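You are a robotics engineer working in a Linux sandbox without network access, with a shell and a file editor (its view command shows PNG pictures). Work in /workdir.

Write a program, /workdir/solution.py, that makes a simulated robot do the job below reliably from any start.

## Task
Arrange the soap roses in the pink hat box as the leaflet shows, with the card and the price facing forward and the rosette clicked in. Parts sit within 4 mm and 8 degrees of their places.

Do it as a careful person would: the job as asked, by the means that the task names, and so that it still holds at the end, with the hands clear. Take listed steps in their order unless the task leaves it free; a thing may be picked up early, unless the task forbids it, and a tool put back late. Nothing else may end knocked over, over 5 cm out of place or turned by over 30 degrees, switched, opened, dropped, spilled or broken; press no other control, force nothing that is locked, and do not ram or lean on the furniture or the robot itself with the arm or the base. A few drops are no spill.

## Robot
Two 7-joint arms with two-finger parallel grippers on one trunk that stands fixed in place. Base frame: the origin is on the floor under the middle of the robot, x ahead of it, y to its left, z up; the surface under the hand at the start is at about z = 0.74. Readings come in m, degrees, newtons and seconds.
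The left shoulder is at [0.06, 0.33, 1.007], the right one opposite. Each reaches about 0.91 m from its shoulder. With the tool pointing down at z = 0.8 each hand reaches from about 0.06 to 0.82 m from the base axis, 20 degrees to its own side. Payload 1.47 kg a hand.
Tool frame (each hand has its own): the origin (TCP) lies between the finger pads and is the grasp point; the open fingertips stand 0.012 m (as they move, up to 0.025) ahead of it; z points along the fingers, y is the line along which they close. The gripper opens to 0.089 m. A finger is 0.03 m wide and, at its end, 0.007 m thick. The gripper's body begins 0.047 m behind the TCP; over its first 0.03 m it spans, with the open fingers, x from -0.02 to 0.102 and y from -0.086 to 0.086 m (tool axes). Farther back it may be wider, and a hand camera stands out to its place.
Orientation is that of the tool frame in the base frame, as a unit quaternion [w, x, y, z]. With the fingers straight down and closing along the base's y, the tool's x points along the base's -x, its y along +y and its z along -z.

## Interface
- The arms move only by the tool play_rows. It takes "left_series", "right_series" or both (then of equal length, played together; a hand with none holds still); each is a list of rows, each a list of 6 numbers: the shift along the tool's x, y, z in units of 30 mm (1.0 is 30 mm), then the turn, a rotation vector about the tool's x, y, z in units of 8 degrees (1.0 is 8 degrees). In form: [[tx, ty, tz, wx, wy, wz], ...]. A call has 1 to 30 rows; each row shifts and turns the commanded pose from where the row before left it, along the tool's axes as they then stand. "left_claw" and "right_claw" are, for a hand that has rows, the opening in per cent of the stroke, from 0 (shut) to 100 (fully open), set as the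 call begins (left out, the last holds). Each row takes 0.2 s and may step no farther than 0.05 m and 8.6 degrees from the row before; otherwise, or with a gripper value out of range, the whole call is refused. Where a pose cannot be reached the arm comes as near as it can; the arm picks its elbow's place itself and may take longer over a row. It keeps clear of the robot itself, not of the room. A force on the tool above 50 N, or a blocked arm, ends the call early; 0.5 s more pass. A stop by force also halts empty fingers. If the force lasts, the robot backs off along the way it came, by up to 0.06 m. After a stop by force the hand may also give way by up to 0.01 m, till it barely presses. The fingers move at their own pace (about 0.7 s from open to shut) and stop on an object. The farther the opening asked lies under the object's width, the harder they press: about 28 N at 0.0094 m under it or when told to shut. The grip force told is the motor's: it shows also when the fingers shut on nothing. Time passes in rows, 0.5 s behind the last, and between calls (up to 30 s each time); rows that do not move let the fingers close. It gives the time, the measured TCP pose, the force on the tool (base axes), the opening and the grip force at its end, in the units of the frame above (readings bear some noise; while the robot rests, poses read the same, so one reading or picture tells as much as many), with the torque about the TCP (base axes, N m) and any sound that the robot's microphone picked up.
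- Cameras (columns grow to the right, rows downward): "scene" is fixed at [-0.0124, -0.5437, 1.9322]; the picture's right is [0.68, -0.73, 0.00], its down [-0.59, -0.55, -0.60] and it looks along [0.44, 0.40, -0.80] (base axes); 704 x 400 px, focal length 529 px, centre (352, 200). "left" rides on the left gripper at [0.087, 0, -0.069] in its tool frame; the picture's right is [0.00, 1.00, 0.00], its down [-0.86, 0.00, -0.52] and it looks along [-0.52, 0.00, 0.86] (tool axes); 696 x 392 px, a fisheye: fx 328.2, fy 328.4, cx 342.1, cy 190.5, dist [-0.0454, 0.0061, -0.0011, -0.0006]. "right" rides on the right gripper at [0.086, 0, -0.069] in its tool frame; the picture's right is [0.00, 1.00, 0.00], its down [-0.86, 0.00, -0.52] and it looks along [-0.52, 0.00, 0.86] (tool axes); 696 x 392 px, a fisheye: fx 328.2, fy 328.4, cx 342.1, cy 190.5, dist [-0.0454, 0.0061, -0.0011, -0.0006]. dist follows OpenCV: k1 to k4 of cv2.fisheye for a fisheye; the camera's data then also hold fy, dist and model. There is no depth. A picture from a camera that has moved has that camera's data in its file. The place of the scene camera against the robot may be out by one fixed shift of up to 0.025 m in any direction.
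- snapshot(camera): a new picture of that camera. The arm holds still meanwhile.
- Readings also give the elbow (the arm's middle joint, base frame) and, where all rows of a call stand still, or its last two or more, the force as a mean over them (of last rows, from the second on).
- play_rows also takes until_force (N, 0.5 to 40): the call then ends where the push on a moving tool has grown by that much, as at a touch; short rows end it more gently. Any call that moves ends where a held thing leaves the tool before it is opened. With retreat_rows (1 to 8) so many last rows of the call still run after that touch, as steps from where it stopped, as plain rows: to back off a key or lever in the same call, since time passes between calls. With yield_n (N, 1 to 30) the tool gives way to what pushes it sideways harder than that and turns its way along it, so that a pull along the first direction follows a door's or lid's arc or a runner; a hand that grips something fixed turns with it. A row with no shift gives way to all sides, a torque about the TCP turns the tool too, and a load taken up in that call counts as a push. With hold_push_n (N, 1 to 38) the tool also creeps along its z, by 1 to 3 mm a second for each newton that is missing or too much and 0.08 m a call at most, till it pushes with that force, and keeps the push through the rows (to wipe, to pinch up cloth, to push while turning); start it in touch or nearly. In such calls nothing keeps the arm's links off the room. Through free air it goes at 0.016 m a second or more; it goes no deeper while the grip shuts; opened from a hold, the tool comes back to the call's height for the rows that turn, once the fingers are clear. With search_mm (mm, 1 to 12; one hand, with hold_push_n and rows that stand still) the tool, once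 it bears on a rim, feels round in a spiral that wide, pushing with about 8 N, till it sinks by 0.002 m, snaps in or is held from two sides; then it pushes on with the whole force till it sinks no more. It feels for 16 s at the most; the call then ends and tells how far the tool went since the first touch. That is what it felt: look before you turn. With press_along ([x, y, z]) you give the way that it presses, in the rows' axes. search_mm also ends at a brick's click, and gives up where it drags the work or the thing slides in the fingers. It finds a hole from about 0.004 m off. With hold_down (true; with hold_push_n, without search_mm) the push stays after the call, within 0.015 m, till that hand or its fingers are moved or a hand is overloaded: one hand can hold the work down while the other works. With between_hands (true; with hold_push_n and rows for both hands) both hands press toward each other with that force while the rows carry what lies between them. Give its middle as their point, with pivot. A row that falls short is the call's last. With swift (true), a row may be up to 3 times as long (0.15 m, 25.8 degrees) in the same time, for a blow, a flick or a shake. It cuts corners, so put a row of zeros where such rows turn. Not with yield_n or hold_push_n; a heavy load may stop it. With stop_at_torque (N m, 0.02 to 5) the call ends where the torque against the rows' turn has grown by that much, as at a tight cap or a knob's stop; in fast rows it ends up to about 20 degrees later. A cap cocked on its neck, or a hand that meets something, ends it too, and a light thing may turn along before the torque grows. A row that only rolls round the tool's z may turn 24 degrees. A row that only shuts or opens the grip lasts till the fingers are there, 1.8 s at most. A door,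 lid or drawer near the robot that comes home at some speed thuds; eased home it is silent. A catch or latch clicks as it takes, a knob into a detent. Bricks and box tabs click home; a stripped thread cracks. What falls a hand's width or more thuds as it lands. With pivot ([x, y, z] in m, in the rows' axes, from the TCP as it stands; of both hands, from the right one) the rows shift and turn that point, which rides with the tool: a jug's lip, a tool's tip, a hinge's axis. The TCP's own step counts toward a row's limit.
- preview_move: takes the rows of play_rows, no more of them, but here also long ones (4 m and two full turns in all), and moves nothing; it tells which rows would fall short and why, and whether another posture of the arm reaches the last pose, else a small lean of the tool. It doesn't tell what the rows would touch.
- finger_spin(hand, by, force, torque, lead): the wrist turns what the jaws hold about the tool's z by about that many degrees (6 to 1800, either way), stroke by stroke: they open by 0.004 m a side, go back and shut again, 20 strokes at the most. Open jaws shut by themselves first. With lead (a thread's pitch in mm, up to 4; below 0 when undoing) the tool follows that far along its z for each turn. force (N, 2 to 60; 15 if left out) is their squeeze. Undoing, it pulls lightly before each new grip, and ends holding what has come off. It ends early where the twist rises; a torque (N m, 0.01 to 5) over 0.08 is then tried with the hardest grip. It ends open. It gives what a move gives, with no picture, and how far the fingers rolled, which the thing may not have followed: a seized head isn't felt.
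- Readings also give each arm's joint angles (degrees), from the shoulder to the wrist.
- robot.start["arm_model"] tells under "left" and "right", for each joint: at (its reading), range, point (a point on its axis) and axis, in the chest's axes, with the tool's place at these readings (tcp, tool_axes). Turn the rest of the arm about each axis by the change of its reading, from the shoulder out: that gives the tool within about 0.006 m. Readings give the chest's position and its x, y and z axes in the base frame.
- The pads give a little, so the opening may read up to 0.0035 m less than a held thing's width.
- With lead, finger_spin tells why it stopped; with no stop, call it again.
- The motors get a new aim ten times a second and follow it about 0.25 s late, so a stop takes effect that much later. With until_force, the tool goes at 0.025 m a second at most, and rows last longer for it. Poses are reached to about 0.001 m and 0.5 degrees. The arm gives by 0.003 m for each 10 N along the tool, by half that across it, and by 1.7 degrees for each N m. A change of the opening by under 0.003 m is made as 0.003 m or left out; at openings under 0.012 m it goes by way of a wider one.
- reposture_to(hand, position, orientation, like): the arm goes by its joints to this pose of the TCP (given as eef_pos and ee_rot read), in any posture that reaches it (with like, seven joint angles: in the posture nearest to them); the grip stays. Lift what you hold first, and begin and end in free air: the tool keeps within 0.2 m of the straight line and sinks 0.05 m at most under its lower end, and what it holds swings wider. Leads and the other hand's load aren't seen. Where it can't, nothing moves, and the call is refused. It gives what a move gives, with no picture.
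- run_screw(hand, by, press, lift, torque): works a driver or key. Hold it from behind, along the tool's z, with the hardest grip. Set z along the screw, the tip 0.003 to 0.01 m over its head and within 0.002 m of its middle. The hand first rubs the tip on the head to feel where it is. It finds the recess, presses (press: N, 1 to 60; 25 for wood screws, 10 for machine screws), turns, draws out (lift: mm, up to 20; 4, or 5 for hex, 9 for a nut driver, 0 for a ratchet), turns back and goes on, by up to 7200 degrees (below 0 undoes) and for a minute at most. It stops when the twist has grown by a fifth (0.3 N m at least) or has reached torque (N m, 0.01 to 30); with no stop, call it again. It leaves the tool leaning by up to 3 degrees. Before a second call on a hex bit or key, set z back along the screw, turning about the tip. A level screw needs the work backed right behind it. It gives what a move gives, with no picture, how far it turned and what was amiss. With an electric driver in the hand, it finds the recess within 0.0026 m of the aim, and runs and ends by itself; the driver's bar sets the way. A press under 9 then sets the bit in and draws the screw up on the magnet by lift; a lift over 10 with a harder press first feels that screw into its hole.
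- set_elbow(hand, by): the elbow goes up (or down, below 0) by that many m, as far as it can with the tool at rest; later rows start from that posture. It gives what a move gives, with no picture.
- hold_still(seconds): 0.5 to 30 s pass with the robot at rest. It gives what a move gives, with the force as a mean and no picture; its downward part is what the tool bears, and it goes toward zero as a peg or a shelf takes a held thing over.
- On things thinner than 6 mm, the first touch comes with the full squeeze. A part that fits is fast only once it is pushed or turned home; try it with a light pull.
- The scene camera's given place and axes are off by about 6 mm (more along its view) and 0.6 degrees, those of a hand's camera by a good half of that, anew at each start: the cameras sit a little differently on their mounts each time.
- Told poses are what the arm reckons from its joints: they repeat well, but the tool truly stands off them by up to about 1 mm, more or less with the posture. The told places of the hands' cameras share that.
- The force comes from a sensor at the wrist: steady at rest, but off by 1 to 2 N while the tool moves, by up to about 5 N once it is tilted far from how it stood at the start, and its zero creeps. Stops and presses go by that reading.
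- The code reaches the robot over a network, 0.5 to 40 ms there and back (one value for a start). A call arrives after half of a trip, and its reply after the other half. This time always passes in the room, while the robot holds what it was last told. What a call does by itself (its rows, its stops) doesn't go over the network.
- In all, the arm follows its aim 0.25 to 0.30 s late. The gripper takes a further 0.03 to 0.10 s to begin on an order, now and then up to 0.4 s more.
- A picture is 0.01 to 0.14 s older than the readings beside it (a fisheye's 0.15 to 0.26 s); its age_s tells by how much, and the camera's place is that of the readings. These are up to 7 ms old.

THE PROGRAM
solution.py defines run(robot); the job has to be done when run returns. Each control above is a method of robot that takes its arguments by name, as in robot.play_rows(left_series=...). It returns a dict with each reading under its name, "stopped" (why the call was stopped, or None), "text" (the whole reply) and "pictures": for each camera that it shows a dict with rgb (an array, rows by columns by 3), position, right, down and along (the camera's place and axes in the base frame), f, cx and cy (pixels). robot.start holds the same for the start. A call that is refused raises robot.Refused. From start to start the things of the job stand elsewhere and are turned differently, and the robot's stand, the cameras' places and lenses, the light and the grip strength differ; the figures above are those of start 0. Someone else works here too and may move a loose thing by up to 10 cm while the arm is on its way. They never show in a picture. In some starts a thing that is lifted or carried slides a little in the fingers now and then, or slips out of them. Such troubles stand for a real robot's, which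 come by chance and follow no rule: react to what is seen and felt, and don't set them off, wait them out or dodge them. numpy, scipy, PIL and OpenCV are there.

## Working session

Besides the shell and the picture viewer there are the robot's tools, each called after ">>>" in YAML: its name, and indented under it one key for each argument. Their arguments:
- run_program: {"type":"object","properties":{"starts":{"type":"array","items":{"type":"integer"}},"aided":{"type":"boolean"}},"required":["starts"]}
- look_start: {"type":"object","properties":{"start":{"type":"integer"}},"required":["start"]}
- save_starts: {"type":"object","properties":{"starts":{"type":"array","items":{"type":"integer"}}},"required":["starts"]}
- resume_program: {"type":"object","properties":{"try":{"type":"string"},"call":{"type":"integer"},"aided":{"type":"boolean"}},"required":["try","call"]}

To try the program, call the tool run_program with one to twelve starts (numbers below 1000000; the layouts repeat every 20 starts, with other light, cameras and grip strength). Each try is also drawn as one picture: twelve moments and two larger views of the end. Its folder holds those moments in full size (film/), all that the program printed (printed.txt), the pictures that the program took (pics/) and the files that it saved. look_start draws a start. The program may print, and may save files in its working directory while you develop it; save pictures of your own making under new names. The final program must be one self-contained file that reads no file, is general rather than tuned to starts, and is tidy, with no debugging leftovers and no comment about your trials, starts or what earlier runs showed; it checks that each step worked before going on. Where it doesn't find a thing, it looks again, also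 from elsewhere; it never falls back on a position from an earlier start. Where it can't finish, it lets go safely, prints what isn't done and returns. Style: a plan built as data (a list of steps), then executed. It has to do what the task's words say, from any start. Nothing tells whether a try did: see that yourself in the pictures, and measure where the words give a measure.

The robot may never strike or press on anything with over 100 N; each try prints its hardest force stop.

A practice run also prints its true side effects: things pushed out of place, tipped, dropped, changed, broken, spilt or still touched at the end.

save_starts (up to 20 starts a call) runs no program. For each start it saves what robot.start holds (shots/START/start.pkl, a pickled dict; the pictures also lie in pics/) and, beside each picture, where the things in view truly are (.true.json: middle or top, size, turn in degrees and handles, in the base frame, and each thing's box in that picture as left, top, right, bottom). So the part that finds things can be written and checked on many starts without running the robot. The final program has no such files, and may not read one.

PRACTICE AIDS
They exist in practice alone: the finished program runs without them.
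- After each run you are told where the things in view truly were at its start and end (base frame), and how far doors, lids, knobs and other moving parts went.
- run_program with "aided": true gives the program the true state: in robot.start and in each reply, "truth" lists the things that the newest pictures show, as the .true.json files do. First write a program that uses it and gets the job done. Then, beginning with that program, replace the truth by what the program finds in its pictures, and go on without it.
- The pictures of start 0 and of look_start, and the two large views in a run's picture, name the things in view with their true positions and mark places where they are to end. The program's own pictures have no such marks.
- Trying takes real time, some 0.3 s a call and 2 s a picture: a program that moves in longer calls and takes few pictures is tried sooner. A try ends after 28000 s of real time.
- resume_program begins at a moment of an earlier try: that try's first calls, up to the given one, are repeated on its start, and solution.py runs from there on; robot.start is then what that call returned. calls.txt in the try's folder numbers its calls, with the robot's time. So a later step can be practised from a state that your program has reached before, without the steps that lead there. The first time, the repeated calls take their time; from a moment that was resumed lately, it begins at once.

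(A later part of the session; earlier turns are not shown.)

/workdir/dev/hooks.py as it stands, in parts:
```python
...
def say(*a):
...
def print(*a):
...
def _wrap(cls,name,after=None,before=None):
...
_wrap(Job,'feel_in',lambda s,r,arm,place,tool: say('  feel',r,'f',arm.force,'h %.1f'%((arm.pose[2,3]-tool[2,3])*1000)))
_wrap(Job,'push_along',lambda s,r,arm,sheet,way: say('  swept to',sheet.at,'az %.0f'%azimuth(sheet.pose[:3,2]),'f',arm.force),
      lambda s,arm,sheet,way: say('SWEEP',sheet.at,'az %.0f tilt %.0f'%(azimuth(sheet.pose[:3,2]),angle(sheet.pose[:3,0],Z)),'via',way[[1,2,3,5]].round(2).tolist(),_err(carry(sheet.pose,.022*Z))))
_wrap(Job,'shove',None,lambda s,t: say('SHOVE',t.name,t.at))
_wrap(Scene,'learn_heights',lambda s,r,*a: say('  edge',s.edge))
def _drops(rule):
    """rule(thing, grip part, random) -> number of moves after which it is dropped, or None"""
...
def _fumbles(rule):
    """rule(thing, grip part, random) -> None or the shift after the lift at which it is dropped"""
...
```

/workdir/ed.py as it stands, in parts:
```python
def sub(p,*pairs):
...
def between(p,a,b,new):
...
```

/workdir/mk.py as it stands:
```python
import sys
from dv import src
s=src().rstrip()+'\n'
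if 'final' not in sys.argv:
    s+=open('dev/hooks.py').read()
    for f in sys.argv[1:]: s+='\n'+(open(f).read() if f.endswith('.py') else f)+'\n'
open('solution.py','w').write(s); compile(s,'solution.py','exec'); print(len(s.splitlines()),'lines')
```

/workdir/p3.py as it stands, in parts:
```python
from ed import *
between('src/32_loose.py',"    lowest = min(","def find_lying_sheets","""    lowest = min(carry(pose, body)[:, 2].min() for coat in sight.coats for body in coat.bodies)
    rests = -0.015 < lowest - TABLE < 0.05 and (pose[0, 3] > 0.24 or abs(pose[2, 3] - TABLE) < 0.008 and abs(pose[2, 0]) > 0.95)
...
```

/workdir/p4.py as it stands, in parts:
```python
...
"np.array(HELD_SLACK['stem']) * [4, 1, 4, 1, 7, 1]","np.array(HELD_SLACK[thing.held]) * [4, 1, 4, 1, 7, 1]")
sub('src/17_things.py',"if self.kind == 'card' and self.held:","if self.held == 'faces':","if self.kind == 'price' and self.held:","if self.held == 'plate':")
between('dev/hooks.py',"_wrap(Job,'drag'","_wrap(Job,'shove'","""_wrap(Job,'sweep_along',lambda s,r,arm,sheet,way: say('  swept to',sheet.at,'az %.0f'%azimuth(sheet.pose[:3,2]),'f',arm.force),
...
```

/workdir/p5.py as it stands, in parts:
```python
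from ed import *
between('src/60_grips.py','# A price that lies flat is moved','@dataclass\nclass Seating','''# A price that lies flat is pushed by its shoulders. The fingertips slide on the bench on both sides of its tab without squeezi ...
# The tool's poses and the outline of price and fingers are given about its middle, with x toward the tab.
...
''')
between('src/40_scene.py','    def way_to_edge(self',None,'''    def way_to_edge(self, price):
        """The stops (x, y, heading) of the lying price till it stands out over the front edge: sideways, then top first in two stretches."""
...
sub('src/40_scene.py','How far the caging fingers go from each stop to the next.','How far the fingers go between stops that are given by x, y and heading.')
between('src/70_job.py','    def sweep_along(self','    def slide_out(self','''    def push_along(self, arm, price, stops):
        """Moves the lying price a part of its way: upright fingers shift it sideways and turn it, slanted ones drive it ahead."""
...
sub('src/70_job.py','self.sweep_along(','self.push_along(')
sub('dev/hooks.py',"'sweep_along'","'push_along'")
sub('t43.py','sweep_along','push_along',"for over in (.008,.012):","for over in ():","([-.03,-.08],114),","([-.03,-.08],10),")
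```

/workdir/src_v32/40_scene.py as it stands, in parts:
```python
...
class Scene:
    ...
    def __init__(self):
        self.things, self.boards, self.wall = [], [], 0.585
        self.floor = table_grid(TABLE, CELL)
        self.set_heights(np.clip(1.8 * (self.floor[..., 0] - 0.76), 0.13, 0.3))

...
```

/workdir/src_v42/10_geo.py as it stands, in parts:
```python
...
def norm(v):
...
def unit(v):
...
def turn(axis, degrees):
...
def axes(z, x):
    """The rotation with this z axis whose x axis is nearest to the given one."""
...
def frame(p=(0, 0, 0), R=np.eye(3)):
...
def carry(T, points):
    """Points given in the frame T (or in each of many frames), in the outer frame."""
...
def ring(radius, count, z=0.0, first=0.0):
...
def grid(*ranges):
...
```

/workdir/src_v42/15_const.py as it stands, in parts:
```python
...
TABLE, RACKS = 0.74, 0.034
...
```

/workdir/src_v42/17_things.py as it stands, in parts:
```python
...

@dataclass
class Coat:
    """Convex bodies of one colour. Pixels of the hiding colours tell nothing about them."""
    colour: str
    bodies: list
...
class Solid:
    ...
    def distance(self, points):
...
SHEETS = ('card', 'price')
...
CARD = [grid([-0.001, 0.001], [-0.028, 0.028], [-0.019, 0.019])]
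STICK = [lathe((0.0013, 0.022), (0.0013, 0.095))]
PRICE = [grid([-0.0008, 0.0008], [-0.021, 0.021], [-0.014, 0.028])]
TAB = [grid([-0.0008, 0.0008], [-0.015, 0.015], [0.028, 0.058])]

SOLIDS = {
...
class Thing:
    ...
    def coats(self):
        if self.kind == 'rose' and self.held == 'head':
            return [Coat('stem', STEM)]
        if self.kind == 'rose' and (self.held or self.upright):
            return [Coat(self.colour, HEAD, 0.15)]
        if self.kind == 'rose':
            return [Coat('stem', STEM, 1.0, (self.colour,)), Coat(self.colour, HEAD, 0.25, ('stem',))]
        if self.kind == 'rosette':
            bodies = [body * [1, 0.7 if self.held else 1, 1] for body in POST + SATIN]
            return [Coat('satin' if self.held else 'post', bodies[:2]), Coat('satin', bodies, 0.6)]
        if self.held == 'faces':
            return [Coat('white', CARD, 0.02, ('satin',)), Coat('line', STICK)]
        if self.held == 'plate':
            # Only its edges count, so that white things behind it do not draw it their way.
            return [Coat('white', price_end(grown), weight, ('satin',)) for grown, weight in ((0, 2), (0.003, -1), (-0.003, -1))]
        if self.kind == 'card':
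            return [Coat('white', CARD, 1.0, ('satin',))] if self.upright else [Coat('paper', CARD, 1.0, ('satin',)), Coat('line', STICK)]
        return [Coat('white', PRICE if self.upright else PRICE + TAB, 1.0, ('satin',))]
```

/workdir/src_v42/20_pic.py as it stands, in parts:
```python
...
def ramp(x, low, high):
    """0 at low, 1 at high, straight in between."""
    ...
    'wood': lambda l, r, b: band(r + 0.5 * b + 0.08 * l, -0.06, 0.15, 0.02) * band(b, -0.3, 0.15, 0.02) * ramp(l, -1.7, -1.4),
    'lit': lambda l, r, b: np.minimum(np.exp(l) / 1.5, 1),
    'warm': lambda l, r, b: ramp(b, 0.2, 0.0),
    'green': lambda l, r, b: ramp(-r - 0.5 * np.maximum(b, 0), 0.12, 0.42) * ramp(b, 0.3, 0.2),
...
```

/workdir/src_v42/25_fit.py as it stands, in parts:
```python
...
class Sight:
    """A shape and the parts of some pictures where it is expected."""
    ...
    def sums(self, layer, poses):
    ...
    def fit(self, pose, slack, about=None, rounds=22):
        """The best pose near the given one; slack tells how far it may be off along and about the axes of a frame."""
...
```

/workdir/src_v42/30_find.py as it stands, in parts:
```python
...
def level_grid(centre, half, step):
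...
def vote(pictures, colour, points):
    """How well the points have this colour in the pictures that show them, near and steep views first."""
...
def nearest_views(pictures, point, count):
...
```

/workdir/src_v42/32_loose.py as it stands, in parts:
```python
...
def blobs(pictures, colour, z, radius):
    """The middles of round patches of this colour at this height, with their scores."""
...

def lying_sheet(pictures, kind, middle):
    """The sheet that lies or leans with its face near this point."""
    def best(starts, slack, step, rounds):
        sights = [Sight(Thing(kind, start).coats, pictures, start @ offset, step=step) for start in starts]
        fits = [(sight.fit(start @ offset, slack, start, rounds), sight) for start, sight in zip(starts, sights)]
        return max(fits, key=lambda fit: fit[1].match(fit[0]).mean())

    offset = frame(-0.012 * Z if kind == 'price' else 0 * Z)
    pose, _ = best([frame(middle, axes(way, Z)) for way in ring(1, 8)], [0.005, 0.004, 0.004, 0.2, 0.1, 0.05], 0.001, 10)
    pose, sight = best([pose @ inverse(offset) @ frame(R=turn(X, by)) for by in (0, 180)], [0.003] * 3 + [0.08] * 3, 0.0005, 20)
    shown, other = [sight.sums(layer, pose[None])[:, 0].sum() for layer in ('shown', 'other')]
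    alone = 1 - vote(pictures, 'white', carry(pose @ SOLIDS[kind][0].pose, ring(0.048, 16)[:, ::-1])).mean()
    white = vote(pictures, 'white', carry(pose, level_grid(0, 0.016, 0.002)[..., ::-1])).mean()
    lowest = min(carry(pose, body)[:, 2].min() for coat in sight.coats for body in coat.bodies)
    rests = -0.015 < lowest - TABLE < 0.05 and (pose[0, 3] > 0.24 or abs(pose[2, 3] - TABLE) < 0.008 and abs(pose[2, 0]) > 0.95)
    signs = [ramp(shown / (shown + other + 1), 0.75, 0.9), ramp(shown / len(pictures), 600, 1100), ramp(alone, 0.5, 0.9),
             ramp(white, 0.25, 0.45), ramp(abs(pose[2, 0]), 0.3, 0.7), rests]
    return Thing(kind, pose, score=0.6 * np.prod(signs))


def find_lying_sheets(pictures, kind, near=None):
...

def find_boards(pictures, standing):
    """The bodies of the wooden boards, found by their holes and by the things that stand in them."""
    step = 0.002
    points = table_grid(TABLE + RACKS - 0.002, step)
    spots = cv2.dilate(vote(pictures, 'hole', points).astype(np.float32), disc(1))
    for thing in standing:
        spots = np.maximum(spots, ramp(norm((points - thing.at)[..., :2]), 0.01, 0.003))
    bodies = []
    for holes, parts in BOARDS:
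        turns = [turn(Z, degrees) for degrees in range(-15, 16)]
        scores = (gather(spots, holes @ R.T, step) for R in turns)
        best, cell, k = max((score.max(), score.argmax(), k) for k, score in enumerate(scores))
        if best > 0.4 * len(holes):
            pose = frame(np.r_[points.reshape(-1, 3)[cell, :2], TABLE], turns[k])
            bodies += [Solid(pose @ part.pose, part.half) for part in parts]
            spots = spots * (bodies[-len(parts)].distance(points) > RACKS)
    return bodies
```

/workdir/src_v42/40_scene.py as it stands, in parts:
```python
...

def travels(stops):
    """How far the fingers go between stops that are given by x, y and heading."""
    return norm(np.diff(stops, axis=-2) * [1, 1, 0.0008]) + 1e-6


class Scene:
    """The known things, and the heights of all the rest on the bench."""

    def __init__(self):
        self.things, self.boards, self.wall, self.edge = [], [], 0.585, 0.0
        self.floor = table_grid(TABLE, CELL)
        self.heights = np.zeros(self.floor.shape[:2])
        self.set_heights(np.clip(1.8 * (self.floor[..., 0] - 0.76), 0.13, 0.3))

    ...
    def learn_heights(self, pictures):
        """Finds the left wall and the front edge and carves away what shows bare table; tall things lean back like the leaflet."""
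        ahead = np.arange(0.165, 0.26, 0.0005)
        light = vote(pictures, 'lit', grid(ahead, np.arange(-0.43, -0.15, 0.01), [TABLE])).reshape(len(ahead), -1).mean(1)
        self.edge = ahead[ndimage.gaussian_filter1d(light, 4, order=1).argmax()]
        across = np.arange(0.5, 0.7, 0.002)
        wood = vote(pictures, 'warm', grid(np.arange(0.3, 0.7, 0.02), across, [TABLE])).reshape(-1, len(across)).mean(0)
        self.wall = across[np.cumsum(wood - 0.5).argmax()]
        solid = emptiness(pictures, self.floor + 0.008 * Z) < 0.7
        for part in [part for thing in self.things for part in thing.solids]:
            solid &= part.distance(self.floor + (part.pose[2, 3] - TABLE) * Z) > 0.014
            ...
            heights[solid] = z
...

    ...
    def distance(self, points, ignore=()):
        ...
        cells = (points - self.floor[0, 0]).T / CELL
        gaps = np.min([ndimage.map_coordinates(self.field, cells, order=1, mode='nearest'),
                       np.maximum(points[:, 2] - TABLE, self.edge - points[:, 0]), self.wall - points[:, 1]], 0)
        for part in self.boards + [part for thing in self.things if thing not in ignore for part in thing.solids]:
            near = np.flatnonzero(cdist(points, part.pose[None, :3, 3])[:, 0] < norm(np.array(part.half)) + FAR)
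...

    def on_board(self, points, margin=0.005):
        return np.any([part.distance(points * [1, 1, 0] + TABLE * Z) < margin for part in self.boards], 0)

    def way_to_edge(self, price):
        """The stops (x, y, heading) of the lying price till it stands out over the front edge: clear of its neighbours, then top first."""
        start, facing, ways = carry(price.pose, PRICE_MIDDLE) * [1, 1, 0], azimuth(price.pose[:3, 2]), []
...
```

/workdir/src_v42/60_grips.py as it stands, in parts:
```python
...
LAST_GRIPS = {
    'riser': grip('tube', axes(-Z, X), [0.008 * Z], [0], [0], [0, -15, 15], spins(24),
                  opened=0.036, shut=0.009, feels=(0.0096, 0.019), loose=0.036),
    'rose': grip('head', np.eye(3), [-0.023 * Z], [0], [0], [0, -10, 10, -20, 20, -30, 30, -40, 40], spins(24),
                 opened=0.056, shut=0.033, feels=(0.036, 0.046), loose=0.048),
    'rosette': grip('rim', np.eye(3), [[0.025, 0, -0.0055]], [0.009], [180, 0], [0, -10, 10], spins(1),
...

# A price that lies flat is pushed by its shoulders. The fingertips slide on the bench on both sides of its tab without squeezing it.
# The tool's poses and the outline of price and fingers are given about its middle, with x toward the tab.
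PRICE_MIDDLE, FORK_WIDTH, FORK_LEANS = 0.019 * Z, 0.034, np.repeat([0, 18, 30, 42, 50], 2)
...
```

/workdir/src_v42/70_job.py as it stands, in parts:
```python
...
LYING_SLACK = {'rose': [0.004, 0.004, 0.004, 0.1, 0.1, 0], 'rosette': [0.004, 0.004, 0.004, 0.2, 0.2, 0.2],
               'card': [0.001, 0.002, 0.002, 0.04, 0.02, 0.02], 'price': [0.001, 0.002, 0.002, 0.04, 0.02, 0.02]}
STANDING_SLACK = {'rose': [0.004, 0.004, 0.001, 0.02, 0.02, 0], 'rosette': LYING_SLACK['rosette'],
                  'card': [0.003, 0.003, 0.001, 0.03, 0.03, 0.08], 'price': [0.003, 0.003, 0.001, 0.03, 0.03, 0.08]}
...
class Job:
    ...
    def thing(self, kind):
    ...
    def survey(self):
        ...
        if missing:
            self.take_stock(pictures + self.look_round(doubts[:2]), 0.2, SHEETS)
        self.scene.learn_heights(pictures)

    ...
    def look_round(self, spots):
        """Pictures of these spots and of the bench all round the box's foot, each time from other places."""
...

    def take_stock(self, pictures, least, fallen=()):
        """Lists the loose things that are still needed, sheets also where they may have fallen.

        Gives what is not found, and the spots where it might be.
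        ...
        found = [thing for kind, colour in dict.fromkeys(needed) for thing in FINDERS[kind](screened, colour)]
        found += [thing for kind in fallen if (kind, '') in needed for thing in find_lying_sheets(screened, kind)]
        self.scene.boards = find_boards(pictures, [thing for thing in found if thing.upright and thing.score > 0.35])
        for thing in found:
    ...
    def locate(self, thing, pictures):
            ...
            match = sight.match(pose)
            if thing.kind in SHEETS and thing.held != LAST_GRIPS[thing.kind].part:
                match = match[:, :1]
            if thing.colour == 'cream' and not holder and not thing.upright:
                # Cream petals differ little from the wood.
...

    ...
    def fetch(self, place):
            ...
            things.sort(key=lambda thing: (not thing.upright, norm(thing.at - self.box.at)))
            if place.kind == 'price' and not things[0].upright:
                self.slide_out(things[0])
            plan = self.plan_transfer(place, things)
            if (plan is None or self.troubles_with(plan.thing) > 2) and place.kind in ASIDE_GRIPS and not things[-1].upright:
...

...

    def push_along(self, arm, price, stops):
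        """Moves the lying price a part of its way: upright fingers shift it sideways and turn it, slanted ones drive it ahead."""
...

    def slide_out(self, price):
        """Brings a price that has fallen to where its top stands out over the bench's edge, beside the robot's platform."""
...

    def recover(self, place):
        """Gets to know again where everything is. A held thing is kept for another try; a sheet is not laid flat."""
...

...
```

```bash
cd /workdir; cat > e1_.py <<'EOF'
from ed import *
J='src/70_job.py'
between(J,"    def push_along(self","    def recover(self","")
sub(J,"""            if place.kind == 'price' and not things[0].upright:
                self.slide_out(things[0])
""","",
"""            self.take_stock(pictures + self.look_round(doubts[:2]), 0.2, SHEETS)
""","""            self.take_stock(pictures + self.look_round(doubts[:2]), 0.2, fallen=('card', '') in missing)
""",
"""    def take_stock(self, pictures, least, fallen=()):
        \"\"\"Lists the loose things that are still needed, sheets also where they may have fallen.
""","""    def take_stock(self, pictures, least, fallen=False):
        \"\"\"Lists the loose things that are still needed, the card also where it may have fallen.
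""",
"""        found += [thing for kind in fallen if (kind, '') in needed for thing in find_lying_sheets(screened, kind)]
""","""        found += find_lying_card(screened) if fallen else []
""",
"""               'card': [0.001, 0.002, 0.002, 0.04, 0.02, 0.02], 'price': [0.001, 0.002, 0.002, 0.04, 0.02, 0.02]}
""","""               'card': [0.001, 0.002, 0.002, 0.04, 0.02, 0.02]}
""",
"""            if thing.kind in SHEETS and thing.held != LAST_GRIPS[thing.kind].part:
                match = match[:, :1]
""","""            if thing.kind == 'card' and thing.held != 'faces':
                match = match[:, :1]
""")
S='src/40_scene.py'
between(S,"def travels(stops)","class Scene:","")
between(S,"\n    def way_to_edge",None,"")
sub(S,"self.things, self.boards, self.wall, self.edge = [], [], 0.585, 0.0","self.things, self.boards, self.wall = [], [], 0.585",
"Finds the left wall and the front edge and carves","Finds the left wall and carves",
"""        gaps = np.min([ndimage.map_coordinates(self.field, cells, order=1, mode='nearest'),
                       np.maximum(points[:, 2] - TABLE, self.edge - points[:, 0]), self.wall - points[:, 1]], 0)
""","""        gaps = np.min([ndimage.map_coordinates(self.field, cells, order=1, mode='nearest'), points[:, 2] - TABLE, self.wall - points[:, 1]], 0)
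""",
"""    def on_board(self, points, margin=0.005):
        return np.any([part.distance(points * [1, 1, 0] + TABLE * Z) < margin for part in self.boards], 0)
""","""    def on_board(self, point):
        return any(part.distance(np.r_[point[:2], TABLE]) < 0.005 for part in self.boards)
""")
between(S,"        ahead = np.arange(0.165","        across = ","")
sub('src/20_pic.py',"    'lit': lambda l, r, b: np.minimum(np.exp(l) / 1.5, 1),\n","")
between('src/60_grips.py',"\n# A price that lies flat","\n\n@dataclass\nclass Seating","")
sub('src/17_things.py',"TAB = [grid([-0.0008, 0.0008], [-0.015, 0.015], [0.028, 0.058])]\n","","PRICE if self.upright else PRICE + TAB","PRICE")
L='src/32_loose.py'
between(L,"def lying_sheet(","def find_boards(",'''def lying_card(pictures, middle):
    """The card that lies or leans with its face near this point."""
    def best(starts, slack, step, rounds):
        sights = [Sight(Thing('card', start).coats, pictures, start, step=step) for start in starts]
        fits = [(sight.fit(start, slack, start, rounds), sight) for start, sight in zip(starts, sights)]
        return max(fits, key=lambda fit: fit[1].match(fit[0]).mean())

    pose, _ = best([frame(middle, axes(way, Z)) for way in ring(1, 8)], [0.005, 0.004, 0.004, 0.2, 0.1, 0.05], 0.001, 10)
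    pose, sight = best([pose @ frame(R=turn(X, by)) for by in (0, 180)], [0.003] * 3 + [0.08] * 3, 0.0005, 20)
    shown, other = [sight.sums(layer, pose[None])[:, 0].sum() for layer in ('shown', 'other')]
    alone = 1 - vote(pictures, 'white', carry(pose, ring(0.048, 16)[:, ::-1])).mean()
    white = vote(pictures, 'white', carry(pose, level_grid(0, 0.016, 0.002)[..., ::-1])).mean()
    lowest = min(carry(pose, body)[:, 2].min() for body in CARD + STICK)
    signs = [ramp(shown / (shown + other + 1), 0.75, 0.9), ramp(shown / len(pictures), 600, 1100), ramp(alone, 0.5, 0.9),
             ramp(white, 0.25, 0.45), ramp(abs(pose[2, 0]), 0.3, 0.7), -0.015 < lowest - TABLE < 0.05]
    return Thing('card', pose, score=0.6 * np.prod(signs))


def find_lying_card(pictures):
    guesses, patches = [], blobs(pictures, 'white', TABLE + 0.004, 0.024) + blobs(pictures, 'white', TABLE + 0.025, 0.024)
    for middle, _ in sorted(patches, key=lambda patch: -patch[1]):
        amid_wood = vote(pictures, 'wood', middle * [1, 1, 0] + ring(0.06, 16, TABLE)).mean() > 0.3
        if amid_wood and 0.24 < middle[0] < 0.76 and abs(middle[1]) < 0.54 and all(norm((middle - other)[:2]) > 0.03 for other in guesses):
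            guesses.append(middle)
    return [lying_card(views, middle) for middle in guesses if (views := nearest_views(pictures, middle, 3))]


''')
H='dev/hooks.py'
between(H,"_wrap(Job,'push_along'","_wrap(Job,'shove'","")
sub(H,"_wrap(Scene,'learn_heights',lambda s,r,*a: say('  edge',s.edge))\n","")
EOF
python e1_.py && rm e1_.py; diff src_v41/40_scene.py src/40_scene.py; diff src_v41/50_arm.py src/50_arm.py; grep -n "def table_grid" -A8 src/*.py; sed -n '/^# The grips by which a thing that lies badly/,/^class Seating/p' src/60_grips.py; cat src/25_fit.py
```

```text
10c10
<         self.things, self.boards, self.wall, self.edge = [], [], 0.585, 0.0
---
>         self.things, self.boards, self.wall = [], [], 0.585
23,26c23
<         """Finds the left wall and the front edge and carves away what shows bare table; tall things lean back like the leaflet."""
<         ahead = np.arange(0.165, 0.26, 0.0005)
<         light = vote(pictures, 'lit', grid(ahead, np.arange(-0.43, -0.15, 0.01), [TABLE])).reshape(len(ahead), -1).mean(1)
<         self.edge = ahead[ndimage.gaussian_filter1d(light, 4, order=1).argmax()]
---
>         """Finds the left wall and carves away what shows bare table; tall things lean back like the leaflet."""
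58,59c55
<         gaps = np.min([ndimage.map_coordinates(self.field, cells, order=1, mode='nearest'),
<                        np.maximum(points[:, 2] - TABLE, self.edge - points[:, 0]), self.wall - points[:, 1]], 0)
---
>         gaps = np.min([ndimage.map_coordinates(self.field, cells, order=1, mode='nearest'), points[:, 2] - TABLE, self.wall - points[:, 1]], 0)
65,83c61,62
<     def level(self, point):
<         """The height of the bench or of a board's plate under the point."""
<         return TABLE + 0.008 * any(part.distance(np.r_[point[:2], TABLE]) < 0.005 for part in self.boards)
< 
<     def way(self, start, goal, ignore):
<         """Points that lead from the start toward the goal, with as much room as may be from what rises over the start's level."""
<         step, steps = 0.01, np.hypot(*np.mgrid[-1:2, -1:2])
<         points = table_grid(start[2] + 0.03, step)
<         free = self.distance(points.reshape(-1, 3), ignore).reshape(points.shape[:2]) > 0.026
<         free &= (points[..., 0] > self.edge + 0.02) & (points[..., 1] > goal[1] - 0.04)
<         toll = 20 * ramp(ndimage.distance_transform_edt(free) * step, 0.04, 0) ** 2
<         rest = np.where(norm((points - goal)[..., :2]) < step, 0.0, 1e6)
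<         for _ in range(150):
<             rest = np.minimum(rest, ndimage.grey_erosion(rest, structure=-steps) + toll)
<         way = [start]
<         while norm((way[-1] - goal)[:2]) > 2 * step and len(way) < 100:
<             gaps = norm((points - way[-1])[..., :2]) / step
<             way.append(points.reshape(-1, 3)[np.where(gaps < 2.5, rest + 0.9 * gaps, np.inf).argmin()] - 0.03 * Z)
<         return np.array([*way, np.r_[goal[:2], start[2]]])
---
>     def on_board(self, point):
>         return any(part.distance(np.r_[point[:2], TABLE]) < 0.005 for part in self.boards)
src/30_find.py:8:def table_grid(z, step):
src/30_find.py-9-    x, y = np.arange(0.17, 0.95, step), np.arange(-0.62, 0.62, step)
src/30_find.py-10-    return x[:, None, None] * X + y[None, :, None] * Y + z * Z
src/30_find.py-11-
src/30_find.py-12-
src/30_find.py-13-def disc(radius, hollow=-1.0):
src/30_find.py-14-    """A round mask; its measures are in cells."""
src/30_find.py-15-    n = int(np.ceil(radius))
src/30_find.py-16-    r = np.hypot(*np.mgrid[-n:n + 1, -n:n + 1])
# The grips by which a thing that lies badly is moved to a free spot.
ASIDE_GRIPS = {
    'rose': [grip('cheeks', axes(-X, Z), [-0.023 * Z], [0.005], [0, 180], [0, -15, 15, -30, 30], spins(24),
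                  opened=0.052, shut=0.033, feels=(0.035, 0.046), loose=0.052),
             grip('tip', axes(-Z, X), [0.03 * Z], [0.006], [0], [0, -20, 20, -40, 40], spins(24),
                  opened=0.02, shut=0.0, feels=(0.002, 0.009), loose=0.02)],
    'rosette': [grip('edge', axes(X, Z), [[0.023, 0, -0.0055]], [0.004, 0.001], range(0, 360, 15), [0, -20, 20], spins(1),
                     opened=0.06, shut=0.024, feels=(0.025, 0.05), loose=0.06)],
}


@dataclass
class Seating:
# ---------------------------------------------------------------- fitting shapes to pictures

class Patch:
    """The part of a picture around a point, as a pinhole camera aimed at it would show it, with its rows along a given way."""

    def __init__(self, picture, centre, along, half, coats, step):
        self.picture, self.step, self.middle = picture, step, round(half / step)
        self.depth = norm(centre - picture.eye)
        view = frame(picture.eye, axes(centre - picture.eye, along))
        self.view = inverse(view)
        self.points = carry(view, level_grid(self.depth * Z, half, step).swapaxes(0, 1))
        self.shown = [self.shade(coat.colour) for coat in coats]
        self.other = [(1 - shown) * (1 - np.max([self.shade(c) for c in ('dark', *coat.hiding)], 0)) * self.read(picture.seen)
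                      for coat, shown in zip(coats, self.shown)]
        self.gain = [shown - other for shown, other in zip(self.shown, self.other)]

    def read(self, image):
        return self.picture.read(image, self.points)

    def shade(self, colour):
        return {'post': self.pale_satin, 'line': self.lines}.get(colour, lambda: self.read(self.picture.map(colour)))()

    def lines(self):
        """Where a thin line of any colour runs along the rows."""
        light = np.sqrt(self.read(self.picture.rgb) / (self.read(self.picture.rgb).mean(dtype=np.float32) + 1))
        light = cv2.GaussianBlur(light, (0, 0), 0.003 / self.step, sigmaY=0.0004 / self.step)
        above, below = [light - np.roll(light, round(by / self.step), 0) for by in (0.003, -0.003)]
        return ramp(np.sqrt(np.maximum((above * below).sum(-1), 0)), 0.01, 0.14) * self.read(self.picture.seen)

    def pale_satin(self):
        satin, depth = self.shade('satin'), self.read(self.picture.tones)[..., 1:].sum(-1)
        usual = np.percentile(depth[satin > 0.9], 60) if (satin > 0.9).any() else 0
        pale = satin * ramp(depth, 0.93 * usual, 0.8 * usual).astype(np.float32)
        return cv2.morphologyEx(pale, cv2.MORPH_OPEN, disc(0.0015 / self.step))

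    def project(self, poses, points):
        v = carry(self.view @ poses, points)
        return v[..., :2] / np.maximum(v[..., 2:], 0.01) * self.depth / self.step + self.middle

    def cover(self, image, poses, bodies):
        """For each pose the image's sum (mm^2) over what the bodies cover."""
        corners = [self.project(poses, body) for body in bodies]
        every = np.concatenate(corners, 1)
        low = np.clip(every.min(1) - 1, 0, len(image) - 1).astype(int)
        high = np.clip(every.max(1) + 2, low + 1, len(image)).astype(int)
        corners = [np.round((c - low[:, None]) * 16).astype(np.int32) for c in corners]
        sums = np.zeros(len(poses))
        for k, ((left, top), (right, bottom)) in enumerate(zip(low, high)):
            mask = np.zeros((bottom - top, right - left), np.uint8)
            for c in corners:
                cv2.fillConvexPoly(mask, cv2.convexHull(c[k]), 1, shift=4)
            sums[k] = cv2.mean(image[top:bottom, left:right], mask)[0] * cv2.countNonZero(mask)
        return sums * (1000 * self.step) ** 2


def search(score, count, rounds, size=40):
    """The point near the origin with the highest score, by random trials that narrow down."""
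    random = np.random.default_rng(0)
    weights = np.log(size // 4 + 0.5) - np.log(np.arange(1, size // 4 + 1))
    weights /= weights.sum()
    mean, covariance = np.zeros(count), np.eye(count)
    for _ in range(rounds):
        steps = random.standard_normal((size // 2, count)) @ np.linalg.cholesky(covariance).T
        steps = np.r_[steps, -steps]
        best = steps[np.argsort(-score(mean + steps))[:len(weights)]]
        mean = mean + weights @ best
        covariance = 0.5 * covariance + 0.5 * (best.T * weights) @ best + 1e-8 * np.eye(count)
    return mean


def nudges(x):
    T = np.tile(np.eye(4), (len(x), 1, 1))
    T[:, :3, :3], T[:, :3, 3] = Rotation.from_rotvec(x[:, 3:]).as_matrix(), x[:, :3]
    return T


class Sight:
    """A shape and the parts of some pictures where it is expected."""

    def __init__(self, coats, pictures, pose, margin=0.02, step=0.0005):
        self.coats = coats
        corners = np.concatenate([body for coat in coats for body in coat.bodies])
        middle = (corners.min(0) + corners.max(0)) / 2
        half = norm(corners - middle).max() + margin
        self.patches = [Patch(picture, carry(pose, middle), pose[:3, 2], half, coats, step) for picture in pictures]

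    def sums(self, layer, poses):
        return np.array([[patch.cover(image, poses, coat.bodies) for coat, image in zip(self.coats, getattr(patch, layer))]
                         for patch in self.patches])

    def score(self, poses):
        return np.array([coat.weight for coat in self.coats]) @ self.sums('gain', poses).sum(0)

    def fit(self, pose, slack, about=None, rounds=22):
        """The best pose near the given one; slack tells how far it may be off along and about the axes of a frame."""
        about = pose if about is None else about
        free, inner = np.diag(slack)[np.flatnonzero(slack)], inverse(about) @ pose
        x = search(lambda x: self.score(about @ nudges(x @ free) @ inner) - 2 * (x ** 2).sum(1), len(free), rounds)
        return nudged(about, x @ free) @ inner

    def match(self, pose):
        """For each picture and coat, the share of its area in sight that has the right colour."""
        shown, other = self.sums('shown', pose[None])[..., 0], self.sums('other', pose[None])[..., 0]
        return (shown + 2) / (shown + other + 4)
```

```bash
cd /workdir; cat > dev/e_card.py <<'EOF'
PLAN=[p for p in PLAN if p.stage not in (3,4,5,6,7)]
_n=Counter()
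def _rule(job,t,part,rng):
    _n[t.kind]+=1
    if t.kind in SHEETS and _n[t.kind]==1: return unit((job.box.at-t.at)*[1,1,0]+rng.normal(0,.1,3)*[1,1,0])*rng.uniform(.01,.06)+rng.uniform(0,.04)*Z
_fumbles(_rule)
TRIES=3
EOF
python mk.py; time python fake.py 21 2>&1 | tail -8; python mk.py dev/e_card.py "DEV['keep']=1"
```

```text
2320 lines
21 rT:0.4 lP:2.4 rP:0.7 lH:0.8 lH:0.7 lH:1.8 rS:2.0 rS:2.3 rS:4.2 rS:2.0 lS:3.0 lS:3.2 rS:2.2 lH:0.5 lH:0.6 lH:0.3 lS:1.9 lS:2.9 rF:1.1 calls 812 short 0 swings 346 sep 60 90 90 89 60 60 60 90 60 60 60 60 89 90 59 59 60 90 68s
2331 lines
real	1m27.393s
user	1m26.529s
sys	0m0.315s
```

>>> run_program:
  starts: [139,140,141,142]
  aided: true

```text
start 139: the program ran to its end; ended at 753 s after 527 calls; force stops 0; side effects: none; picture: runs/043_start139/film.png
truly, at the start (base frame, m): pink hat box middle [0.618, 0.05, 0.781], turned -92.0 degrees; green foam riser middle [0.558, -0.157, 0.777], turned -93.0 degrees; pink soap rose middle [0.8, -0.232, 0.759], turned 74.0 degrees; cream soap rose middle [0.383, 0.022, 0.759], turned 79.0 degrees; pink soap rose middle [0.789, 0.326, 0.759], turned 104.0 degrees; cream soap rose middle [0.705, 0.45, 0.759], turned -147.0 degrees; pink soap rose middle [0.42, 0.399, 0.759], turned -176.0 degrees; cream soap rose middle [0.632, 0.274, 0.789], turned -90.0 degrees; pink soap rose middle [0.701, 0.342, 0.789], turned -90.0 degrees; cream soap rose middle [0.632, 0.207, 0.789], turned -90.0 degrees; pink soap rose middle [0.407, -0.394, 0.759], turned 119.0 degrees; cream soap rose middle [0.594, 0.434, 0.759], turned 145.0 degrees; red soap rose middle [0.268, 0.122, 0.759], turned -111.0 degrees; red soap rose middle [0.512, 0.416, 0.759], turned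 132.0 degrees; red soap rose middle [0.566, 0.208, 0.789], turned -90.0 degrees; red soap rose middle [0.418, 0.133, 0.759], turned 13.0 degrees
truly, at the end (base frame, m): pink hat box middle [0.618, 0.05, 0.781], turned -92.0 degrees; green foam riser middle [0.625, 0.05, 0.839], turned -93.0 degrees; pink soap rose middle [0.8, -0.232, 0.759], turned 74.0 degrees; cream soap rose middle [0.383, 0.022, 0.759], turned 79.0 degrees; pink soap rose middle [0.789, 0.326, 0.759], turned 104.0 degrees; cream soap rose middle [0.705, 0.45, 0.759], turned -147.0 degrees; pink soap rose middle [0.42, 0.399, 0.759], turned -176.0 degrees; cream soap rose middle [0.632, 0.274, 0.789], turned -90.0 degrees; pink soap rose middle [0.701, 0.342, 0.789], turned -90.0 degrees; cream soap rose middle [0.632, 0.207, 0.789], turned -90.0 degrees; pink soap rose middle [0.407, -0.394, 0.759], turned 119.0 degrees; cream soap rose middle [0.594, 0.434, 0.759], turned 145.0 degrees; red soap rose middle [0.268, 0.122, 0.759], turned -111.0 degrees; red soap rose middle [0.512, 0.416, 0.759], turned 132.0 degrees; red soap rose middle [0.566, 0.208, 0.789], turned -90.0 degrees; red soap rose middle [0.418, 0.133, 0.759], turned 13.0 degrees
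176 card in the tube: the card slipped out of the fingers
286 card in the tube: the fingers met something at the card
411 card in the tube: the left hand has no room to grip the card
527 not done: card in the tube
527 end: sim 753 s, real 723 s, of it robot 576 s, 359 MB

start 140: the program ran to its end; ended at 424 s after 342 calls; force stops 0; side effects: none; picture: runs/043_start140/film.png
truly, at the start (base frame, m): pink hat box middle [0.616, 0.036, 0.781], turned -81.0 degrees; green foam riser middle [0.38, -0.041, 0.769], turned 19.0 degrees; pink soap rose middle [0.456, -0.395, 0.759], turned -27.0 degrees; cream soap rose middle [0.332, 0.179, 0.759], turned -52.0 degrees; pink soap rose middle [0.784, 0.373, 0.759], turned 36.0 degrees; cream soap rose middle [0.393, 0.387, 0.759], turned 89.0 degrees; pink soap rose middle [0.496, 0.207, 0.789], turned -91.0 degrees; cream soap rose middle [0.582, 0.447, 0.759], turned -171.0 degrees; pink soap rose middle [0.7, 0.337, 0.789], turned -91.0 degrees; cream soap rose middle [0.628, 0.203, 0.789], turned -91.0 degrees; pink soap rose middle [0.321, -0.188, 0.759], turned 44.0 degrees; cream soap rose middle [0.407, 0.305, 0.756], turned 159.0 degrees; red soap rose middle [0.564, 0.273, 0.789], turned -91.0 degrees; red soap rose middle [0.564, 0.339, 0.789], turned -91.0 degrees; red soap rose middle [0.563, 0.205, 0.789], turned -91.0 degrees; red soap rose middle [0.683, 0.446, 0.759], turned 169.0 degrees
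truly, at the end (base frame, m): pink hat box middle [0.616, 0.036, 0.781], turned -81.0 degrees; green foam riser middle [0.622, 0.037, 0.839], turned 63.0 degrees; pink soap rose middle [0.456, -0.395, 0.759], turned -27.0 degrees; cream soap rose middle [0.332, 0.179, 0.759], turned -52.0 degrees; pink soap rose middle [0.784, 0.373, 0.759], turned 36.0 degrees; cream soap rose middle [0.393, 0.387, 0.759], turned 89.0 degrees; pink soap rose middle [0.496, 0.207, 0.789], turned -91.0 degrees; cream soap rose middle [0.582, 0.447, 0.759], turned -171.0 degrees; pink soap rose middle [0.7, 0.337, 0.789], turned -91.0 degrees; cream soap rose middle [0.628, 0.203, 0.789], turned -91.0 degrees; pink soap rose middle [0.321, -0.188, 0.759], turned 44.0 degrees; cream soap rose middle [0.407, 0.305, 0.756], turned 159.0 degrees; red soap rose middle [0.564, 0.273, 0.789], turned -91.0 degrees; red soap rose middle [0.564, 0.339, 0.789], turned -91.0 degrees; red soap rose middle [0.563, 0.205, 0.789], turned -91.0 degrees; red soap rose middle [0.683, 0.446, 0.759], turned 169.0 degrees
138 card in the tube: the card slipped out of the fingers
189 card in the tube: the card is not where it was expected
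240 card in the tube: the card is not where it was expected
342 not done: card in the tube
342 end: sim 424 s, real 388 s, of it robot 339 s, 343 MB

start 141: the program ran to its end; ended at 629 s after 453 calls; force stops 0; side effects: none; picture: runs/043_start141/film.png
truly, at the start (base frame, m): pink hat box middle [0.604, 0.021, 0.781], turned -100.0 degrees; green foam riser middle [0.58, -0.187, 0.777], turned -90.0 degrees; pink soap rose middle [0.667, -0.217, 0.761], turned 167.0 degrees; cream soap rose middle [0.404, 0.026, 0.759], turned -28.0 degrees; pink soap rose middle [0.699, 0.274, 0.789], turned -90.0 degrees; cream soap rose middle [0.361, 0.423, 0.759], turned -52.0 degrees; pink soap rose middle [0.5, 0.208, 0.789], turned -90.0 degrees; cream soap rose middle [0.632, 0.274, 0.789], turned -90.0 degrees; pink soap rose middle [0.364, 0.163, 0.759], turned -161.0 degrees; cream soap rose middle [0.371, 0.269, 0.759], turned 3.0 degrees; pink soap rose middle [0.759, -0.348, 0.759], turned 135.0 degrees; cream soap rose middle [0.792, 0.409, 0.759], turned -24.0 degrees; red soap rose middle [0.49, 0.471, 0.759], turned 124.0 degrees; red soap rose middle [0.565, 0.341, 0.789], turned -90.0 degrees; red soap rose middle [0.566, 0.208, 0.789], turned -90.0 degrees; red soap rose middle [0.701, 0.208, 0.789], turned -90.0 degrees
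truly, at the end (base frame, m): pink hat box middle [0.604, 0.021, 0.781], turned -100.0 degrees; green foam riser middle [0.611, 0.02, 0.839], turned -100.0 degrees; pink soap rose middle [0.667, -0.217, 0.761], turned 167.0 degrees; cream soap rose middle [0.404, 0.026, 0.759], turned -28.0 degrees; pink soap rose middle [0.699, 0.274, 0.789], turned -90.0 degrees; cream soap rose middle [0.361, 0.423, 0.759], turned -52.0 degrees; pink soap rose middle [0.5, 0.208, 0.789], turned -90.0 degrees; cream soap rose middle [0.632, 0.274, 0.789], turned -90.0 degrees; pink soap rose middle [0.364, 0.163, 0.759], turned -161.0 degrees; cream soap rose middle [0.371, 0.269, 0.759], turned 3.0 degrees; pink soap rose middle [0.759, -0.348, 0.759], turned 135.0 degrees; cream soap rose middle [0.792, 0.409, 0.759], turned -24.0 degrees; red soap rose middle [0.49, 0.471, 0.759], turned 124.0 degrees; red soap rose middle [0.565, 0.341, 0.789], turned -90.0 degrees; red soap rose middle [0.566, 0.208, 0.789], turned -90.0 degrees; red soap rose middle [0.701, 0.208, 0.789], turned -90.0 degrees
141 card in the tube: the card slipped out of the fingers
251 card in the tube: the fingers met something at the card
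347 card in the tube: no hand can bring it there
453 not done: card in the tube
453 end: sim 629 s, real 604 s, of it robot 487 s, 366 MB

start 142: the program ran to its end; ended at 611 s after 436 calls; force stops 0; side effects: none; picture: runs/043_start142/film.png
truly, at the start (base frame, m): pink hat box middle [0.603, -0.021, 0.781], turned -87.0 degrees; green foam riser middle [0.319, -0.168, 0.769], turned 101.0 degrees; pink soap rose middle [0.701, -0.198, 0.789], turned -90.0 degrees; cream soap rose middle [0.588, 0.411, 0.759], turned 72.0 degrees; pink soap rose middle [0.557, 0.377, 0.756], turned 42.0 degrees; cream soap rose middle [0.38, 0.373, 0.753], turned -71.0 degrees; pink soap rose middle [0.375, 0.154, 0.759], turned -24.0 degrees; cream soap rose middle [0.632, 0.224, 0.789], turned -90.0 degrees; pink soap rose middle [0.369, 0.259, 0.759], turned 133.0 degrees; cream soap rose middle [0.632, 0.157, 0.789], turned -90.0 degrees; pink soap rose middle [0.78, -0.284, 0.759], turned 47.0 degrees; cream soap rose middle [0.687, 0.392, 0.759], turned 31.0 degrees; red soap rose middle [0.566, 0.225, 0.789], turned -90.0 degrees; red soap rose middle [0.388, -0.013, 0.759], turned 106.0 degrees; red soap rose middle [0.566, 0.158, 0.789], turned -90.0 degrees; red soap rose middle [0.789, 0.305, 0.759], turned -89.0 degrees
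truly, at the end (base frame, m): pink hat box middle [0.603, -0.021, 0.781], turned -87.0 degrees; green foam riser middle [0.609, -0.02, 0.839], turned 130.0 degrees; pink soap rose middle [0.701, -0.198, 0.789], turned -90.0 degrees; cream soap rose middle [0.588, 0.411, 0.759], turned 72.0 degrees; pink soap rose middle [0.557, 0.377, 0.756], turned 42.0 degrees; cream soap rose middle [0.38, 0.373, 0.753], turned -71.0 degrees; pink soap rose middle [0.375, 0.154, 0.759], turned -24.0 degrees; cream soap rose middle [0.632, 0.224, 0.789], turned -90.0 degrees; pink soap rose middle [0.369, 0.259, 0.759], turned 133.0 degrees; cream soap rose middle [0.632, 0.157, 0.789], turned -90.0 degrees; pink soap rose middle [0.78, -0.284, 0.759], turned 47.0 degrees; cream soap rose middle [0.687, 0.392, 0.759], turned 31.0 degrees; red soap rose middle [0.566, 0.225, 0.789], turned -90.0 degrees; red soap rose middle [0.388, -0.013, 0.759], turned 106.0 degrees; red soap rose middle [0.566, 0.158, 0.789], turned -90.0 degrees; red soap rose middle [0.789, 0.305, 0.759], turned -89.0 degrees
144 card in the tube: the card slipped out of the fingers
240 card in the tube: the fingers met something at the card
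333 card in the tube: it is not in sight
436 not done: card in the tube
436 end: sim 611 s, real 604 s, of it robot 478 s, 351 MB
```

```bash
cd /workdir; for s in 139 140 141 142; do echo "== $s"; awk '/DROP/{f=1} f' runs/043_start$s/log.txt | grep -E "DROP|PLAN card|!!|^   (card)|claw|fit .*line|fit .*white|slide|stop" | sed 's/true-est.*//' | cut -c1-200 | head -24; done; python pv.py 043 139 283 ; cp v/a.png v/c1.png;  python pv.py 043 141 248; cp v/a.png v/c2.png; python pv.py 043 142 237; cp v/a.png v/c3.png;  python pv.py 043 140 189; cp v/a.png v/c4.png; python -c "
import cv2,numpy as np
I=[cv2.imread('v/c%d.png'%k)[:274,:796] for k in (1,2,3,4)]; print([i.shape for i in I])
cv2.imwrite('v/a.png',np.vstack([np.hstack(I[:2]),np.hstack(I[2:])]))"
```

```text
== 139
[174 242s 245r] DROP card [ 0.5991 -0.2186  0.9204]
[175 244s 247r]   stop: play_rows None thud [0.5, 0.4, -0.2] [-0.6, 0.1, -0.9]
[176 245s 247r] !! card in the tube: the card slipped out of the fingers
   card [ 0.533 -0.332  0.748] 0.46 
[269 348s 354r] PLAN card  [0. 0.] (array([ 0.5327, -0.3323,  0.7484]), 'lying', 'right', 'stick', 0.016, np.float64(3.1))
[282 383s 377r]   fit fit_0282_2.jpg line at [ 0.5319 -0.3338  0.745 ] moved [-3.4 -1.4 -0.7] [-0.4  2.7 -2.9] match [[0.99, 0.99, 0.99], [0.79, 0.83, 0.94]] 
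[284 387s 380r]   stop: play_rows the force on the tool changed by as much None [0.7, 0.5, 0.4] [-0.9, -0.9, 0.7]
[284 387s 380r]   slide right 4 to [ 0.5014 -0.3047  0.7715] short 9.7 ang 0.3
[285 388s 381r]   stop: play_rows the force on the tool changed by as much None [0.6, 0.6, 0.4] [-1.0, -0.4, 0.0]
[285 388s 381r]   slide right 4 to [ 0.5014 -0.3047  0.7715] short 9.5 ang 0.4
[286 389s 382r] !! card in the tube: the fingers met something at the card
   card [ 0.533 -0.333  0.749] 0.39 
[382 509s 505r] PLAN card  [0. 0.] (array([ 0.533 , -0.3331,  0.7487]), 'lying', 'right', 'stick', 0.016, np.float64(7.2))
[396 550s 531r]   fit fit_0396_3.jpg line at [ 0.5316 -0.3335  0.7447] moved [-4.2 -1.1  0.5] [-1.3 -1.3 -1.4] match [[0.99, 0.95, 0.95], [0.82, 0.44, 0.84]] 
[398 556s 535r]   stop: play_rows the force on the tool changed by as much None [0.8, 1.1, 0.1] [-1.0, 0.5, 0.3]
[398 556s 535r]   slide right 4 to [ 0.4964 -0.3069  0.7676] short 2.5 ang 0.3
[399 556s 536r]   claw right 0.0 0.004
[411 574s 561r]   fit fit_0411_4.jpg line at [ 0.3872 -0.0782  0.941 ] moved [-0.8  1.4 -3.2] [2.4 5.9 0.7] match [[0.99, 0.98], [0.47, 0.17]] 
[411 574s 562r]   fit fit_0411_5.jpg line at [ 0.3872 -0.0781  0.9409] moved [-0.1 -0.1  0. ] [-0.4 -0.1 -0.4] match [[0.98, 0.98], [0.5, 0.27]] 
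[411 574s 563r] !! card in the tube: the left hand has no room to grip the card
[419 590s 579r]   stop: play_rows None thud [1.0, 1.1, 0.0] [-0.9, 2.5, -2.5]
   card [ 0.327 -0.234  0.743] 0.60 
[527 753s 723r] !! not done: card in the tube
[527 753s 723r] !! end: sim 753 s, real 723 s, of it robot 576 s, 359 MB
== 140
[136 165s 149r] DROP card [ 0.6229 -0.2275  0.9193]
[138 167s 151r]   stop: play_rows None thud [0.3, 0.1, 0.0] [0.0, 0.0, 0.0]
[138 167s 151r] !! card in the tube: the card slipped out of the fingers
   card [ 0.57  -0.28   0.845] 0.35 ^
[178 209s 192r] PLAN card  [0. 0.] (array([ 0.57 , -0.28 ,  0.845]), 'up', 'right', 'faces', 0.016, np.float64(1.4))
[189 224s 204r]   fit fit_0189_2.jpg white at [ 0.5586 -0.2821  0.8373] moved [11.4 -2.1  7.7] [2.5 5.7 0.8] match [[0.0, 0.34, 0.01]] 
[189 224s 204r] !! card in the tube: the card is not where it was expected
   card [ 0.57  -0.28   0.845] 0.30 ^
[229 264s 243r] PLAN card  [0. 0.] (array([ 0.57 , -0.28 ,  0.845]), 'up', 'right', 'faces', 0.016, np.float64(5.4))
[240 280s 255r]   fit fit_0240_3.jpg white at [ 0.558  -0.2828  0.8378] moved [12.  -2.8  7.2] [-1.   5.8  0.8] match [[0.0, 0.34, 0.01]] 
[240 280s 255r] !! card in the tube: the card is not where it was expected
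   card [ 0.576 -0.338  0.748] 0.54 
[342 424s 388r] !! not done: card in the tube
[342 424s 388r] !! end: sim 424 s, real 388 s, of it robot 339 s, 343 MB
== 141
[139 176s 161r] DROP card [ 0.6217 -0.246   0.9199]
[141 178s 163r] !! card in the tube: the card slipped out of the fingers
   card [ 0.538 -0.34   0.751] 0.48 
[233 286s 287r] PLAN card  [0. 0.] (array([ 0.5381, -0.3404,  0.7512]), 'lying', 'right', 'stick', 0.016, np.float64(5.1))
[247 330s 313r]   fit fit_0247_2.jpg line at [ 0.5395 -0.3426  0.7487] moved [-1.6  0.4 -3.3] [-4.3  9.  -2.5] match [[0.94, 0.86, 0.91], [0.69, 0.31, 0.28]] 
[249 334s 316r]   stop: play_rows the force on the tool changed by as much None [0.3, 0.1, -0.9] [0.8, 0.9, 2.3]
[249 334s 316r]   slide right 4 to [ 0.5312 -0.3057  0.7855] short 28.9 ang 0.1
[250 335s 317r]   stop: play_rows the force on the tool changed by as much None [0.1, -0.1, -1.1] [0.6, 1.0, 1.9]
[250 335s 317r]   slide right 4 to [ 0.5312 -0.3057  0.7855] short 29.4 ang 0.2
[251 336s 318r] !! card in the tube: the fingers met something at the card
   card [ 0.538 -0.34   0.751] 0.29 
[347 445s 436r] PLAN card  [0. 0.] None
[347 445s 436r] !! card in the tube: no hand can bring it there
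   card [ 0.538 -0.341  0.753] 0.40 
[453 629s 604r] !! not done: card in the tube
[453 629s 604r] !! end: sim 629 s, real 604 s, of it robot 487 s, 366 MB
== 142
[142 175s 160r] DROP card [ 0.612  -0.2801  0.9192]
[144 177s 162r] !! card in the tube: the card slipped out of the fingers
   card [ 0.557 -0.399  0.748] 0.51 
[223 273s 276r] PLAN card  [0. 0.] (array([ 0.5565, -0.3992,  0.7477]), 'lying', 'right', 'stick', 0.016, np.float64(3.3))
[236 314s 302r]   fit fit_0236_2.jpg line at [ 0.5559 -0.399   0.7447] moved [-3.  -0.5  0.3] [-0.2  2.4  1.5] match [[0.99, 0.98, 0.98], [0.77, 0.9, 0.93]] 
[238 319s 305r]   stop: play_rows the force on the tool changed by as much None [1.0, -0.6, 0.4] [-0.2, -0.3, 0.5]
[238 319s 305r]   slide right 4 to [ 0.5225 -0.3723  0.7678] short 5.6 ang 0.2
[239 320s 307r]   stop: play_rows the force on the tool changed by as much None [1.1, -0.7, 0.4] [-0.5, -0.3, 0.0]
[239 320s 307r]   slide right 4 to [ 0.5225 -0.3723  0.7678] short 5.5 ang 0.6
[240 321s 307r] !! card in the tube: the fingers met something at the card
[333 427s 432r] !! card in the tube: it is not in sight
   card [ 0.555 -0.397  0.747] 0.39 
[436 611s 604r] !! not done: card in the tube
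[436 611s 604r] !! end: sim 611 s, real 604 s, of it robot 478 s, 351 MB
130 130
114 114
111 111
89 89
[(274, 796, 3), (274, 796, 3), (274, 796, 3), (274, 796, 3)]
```

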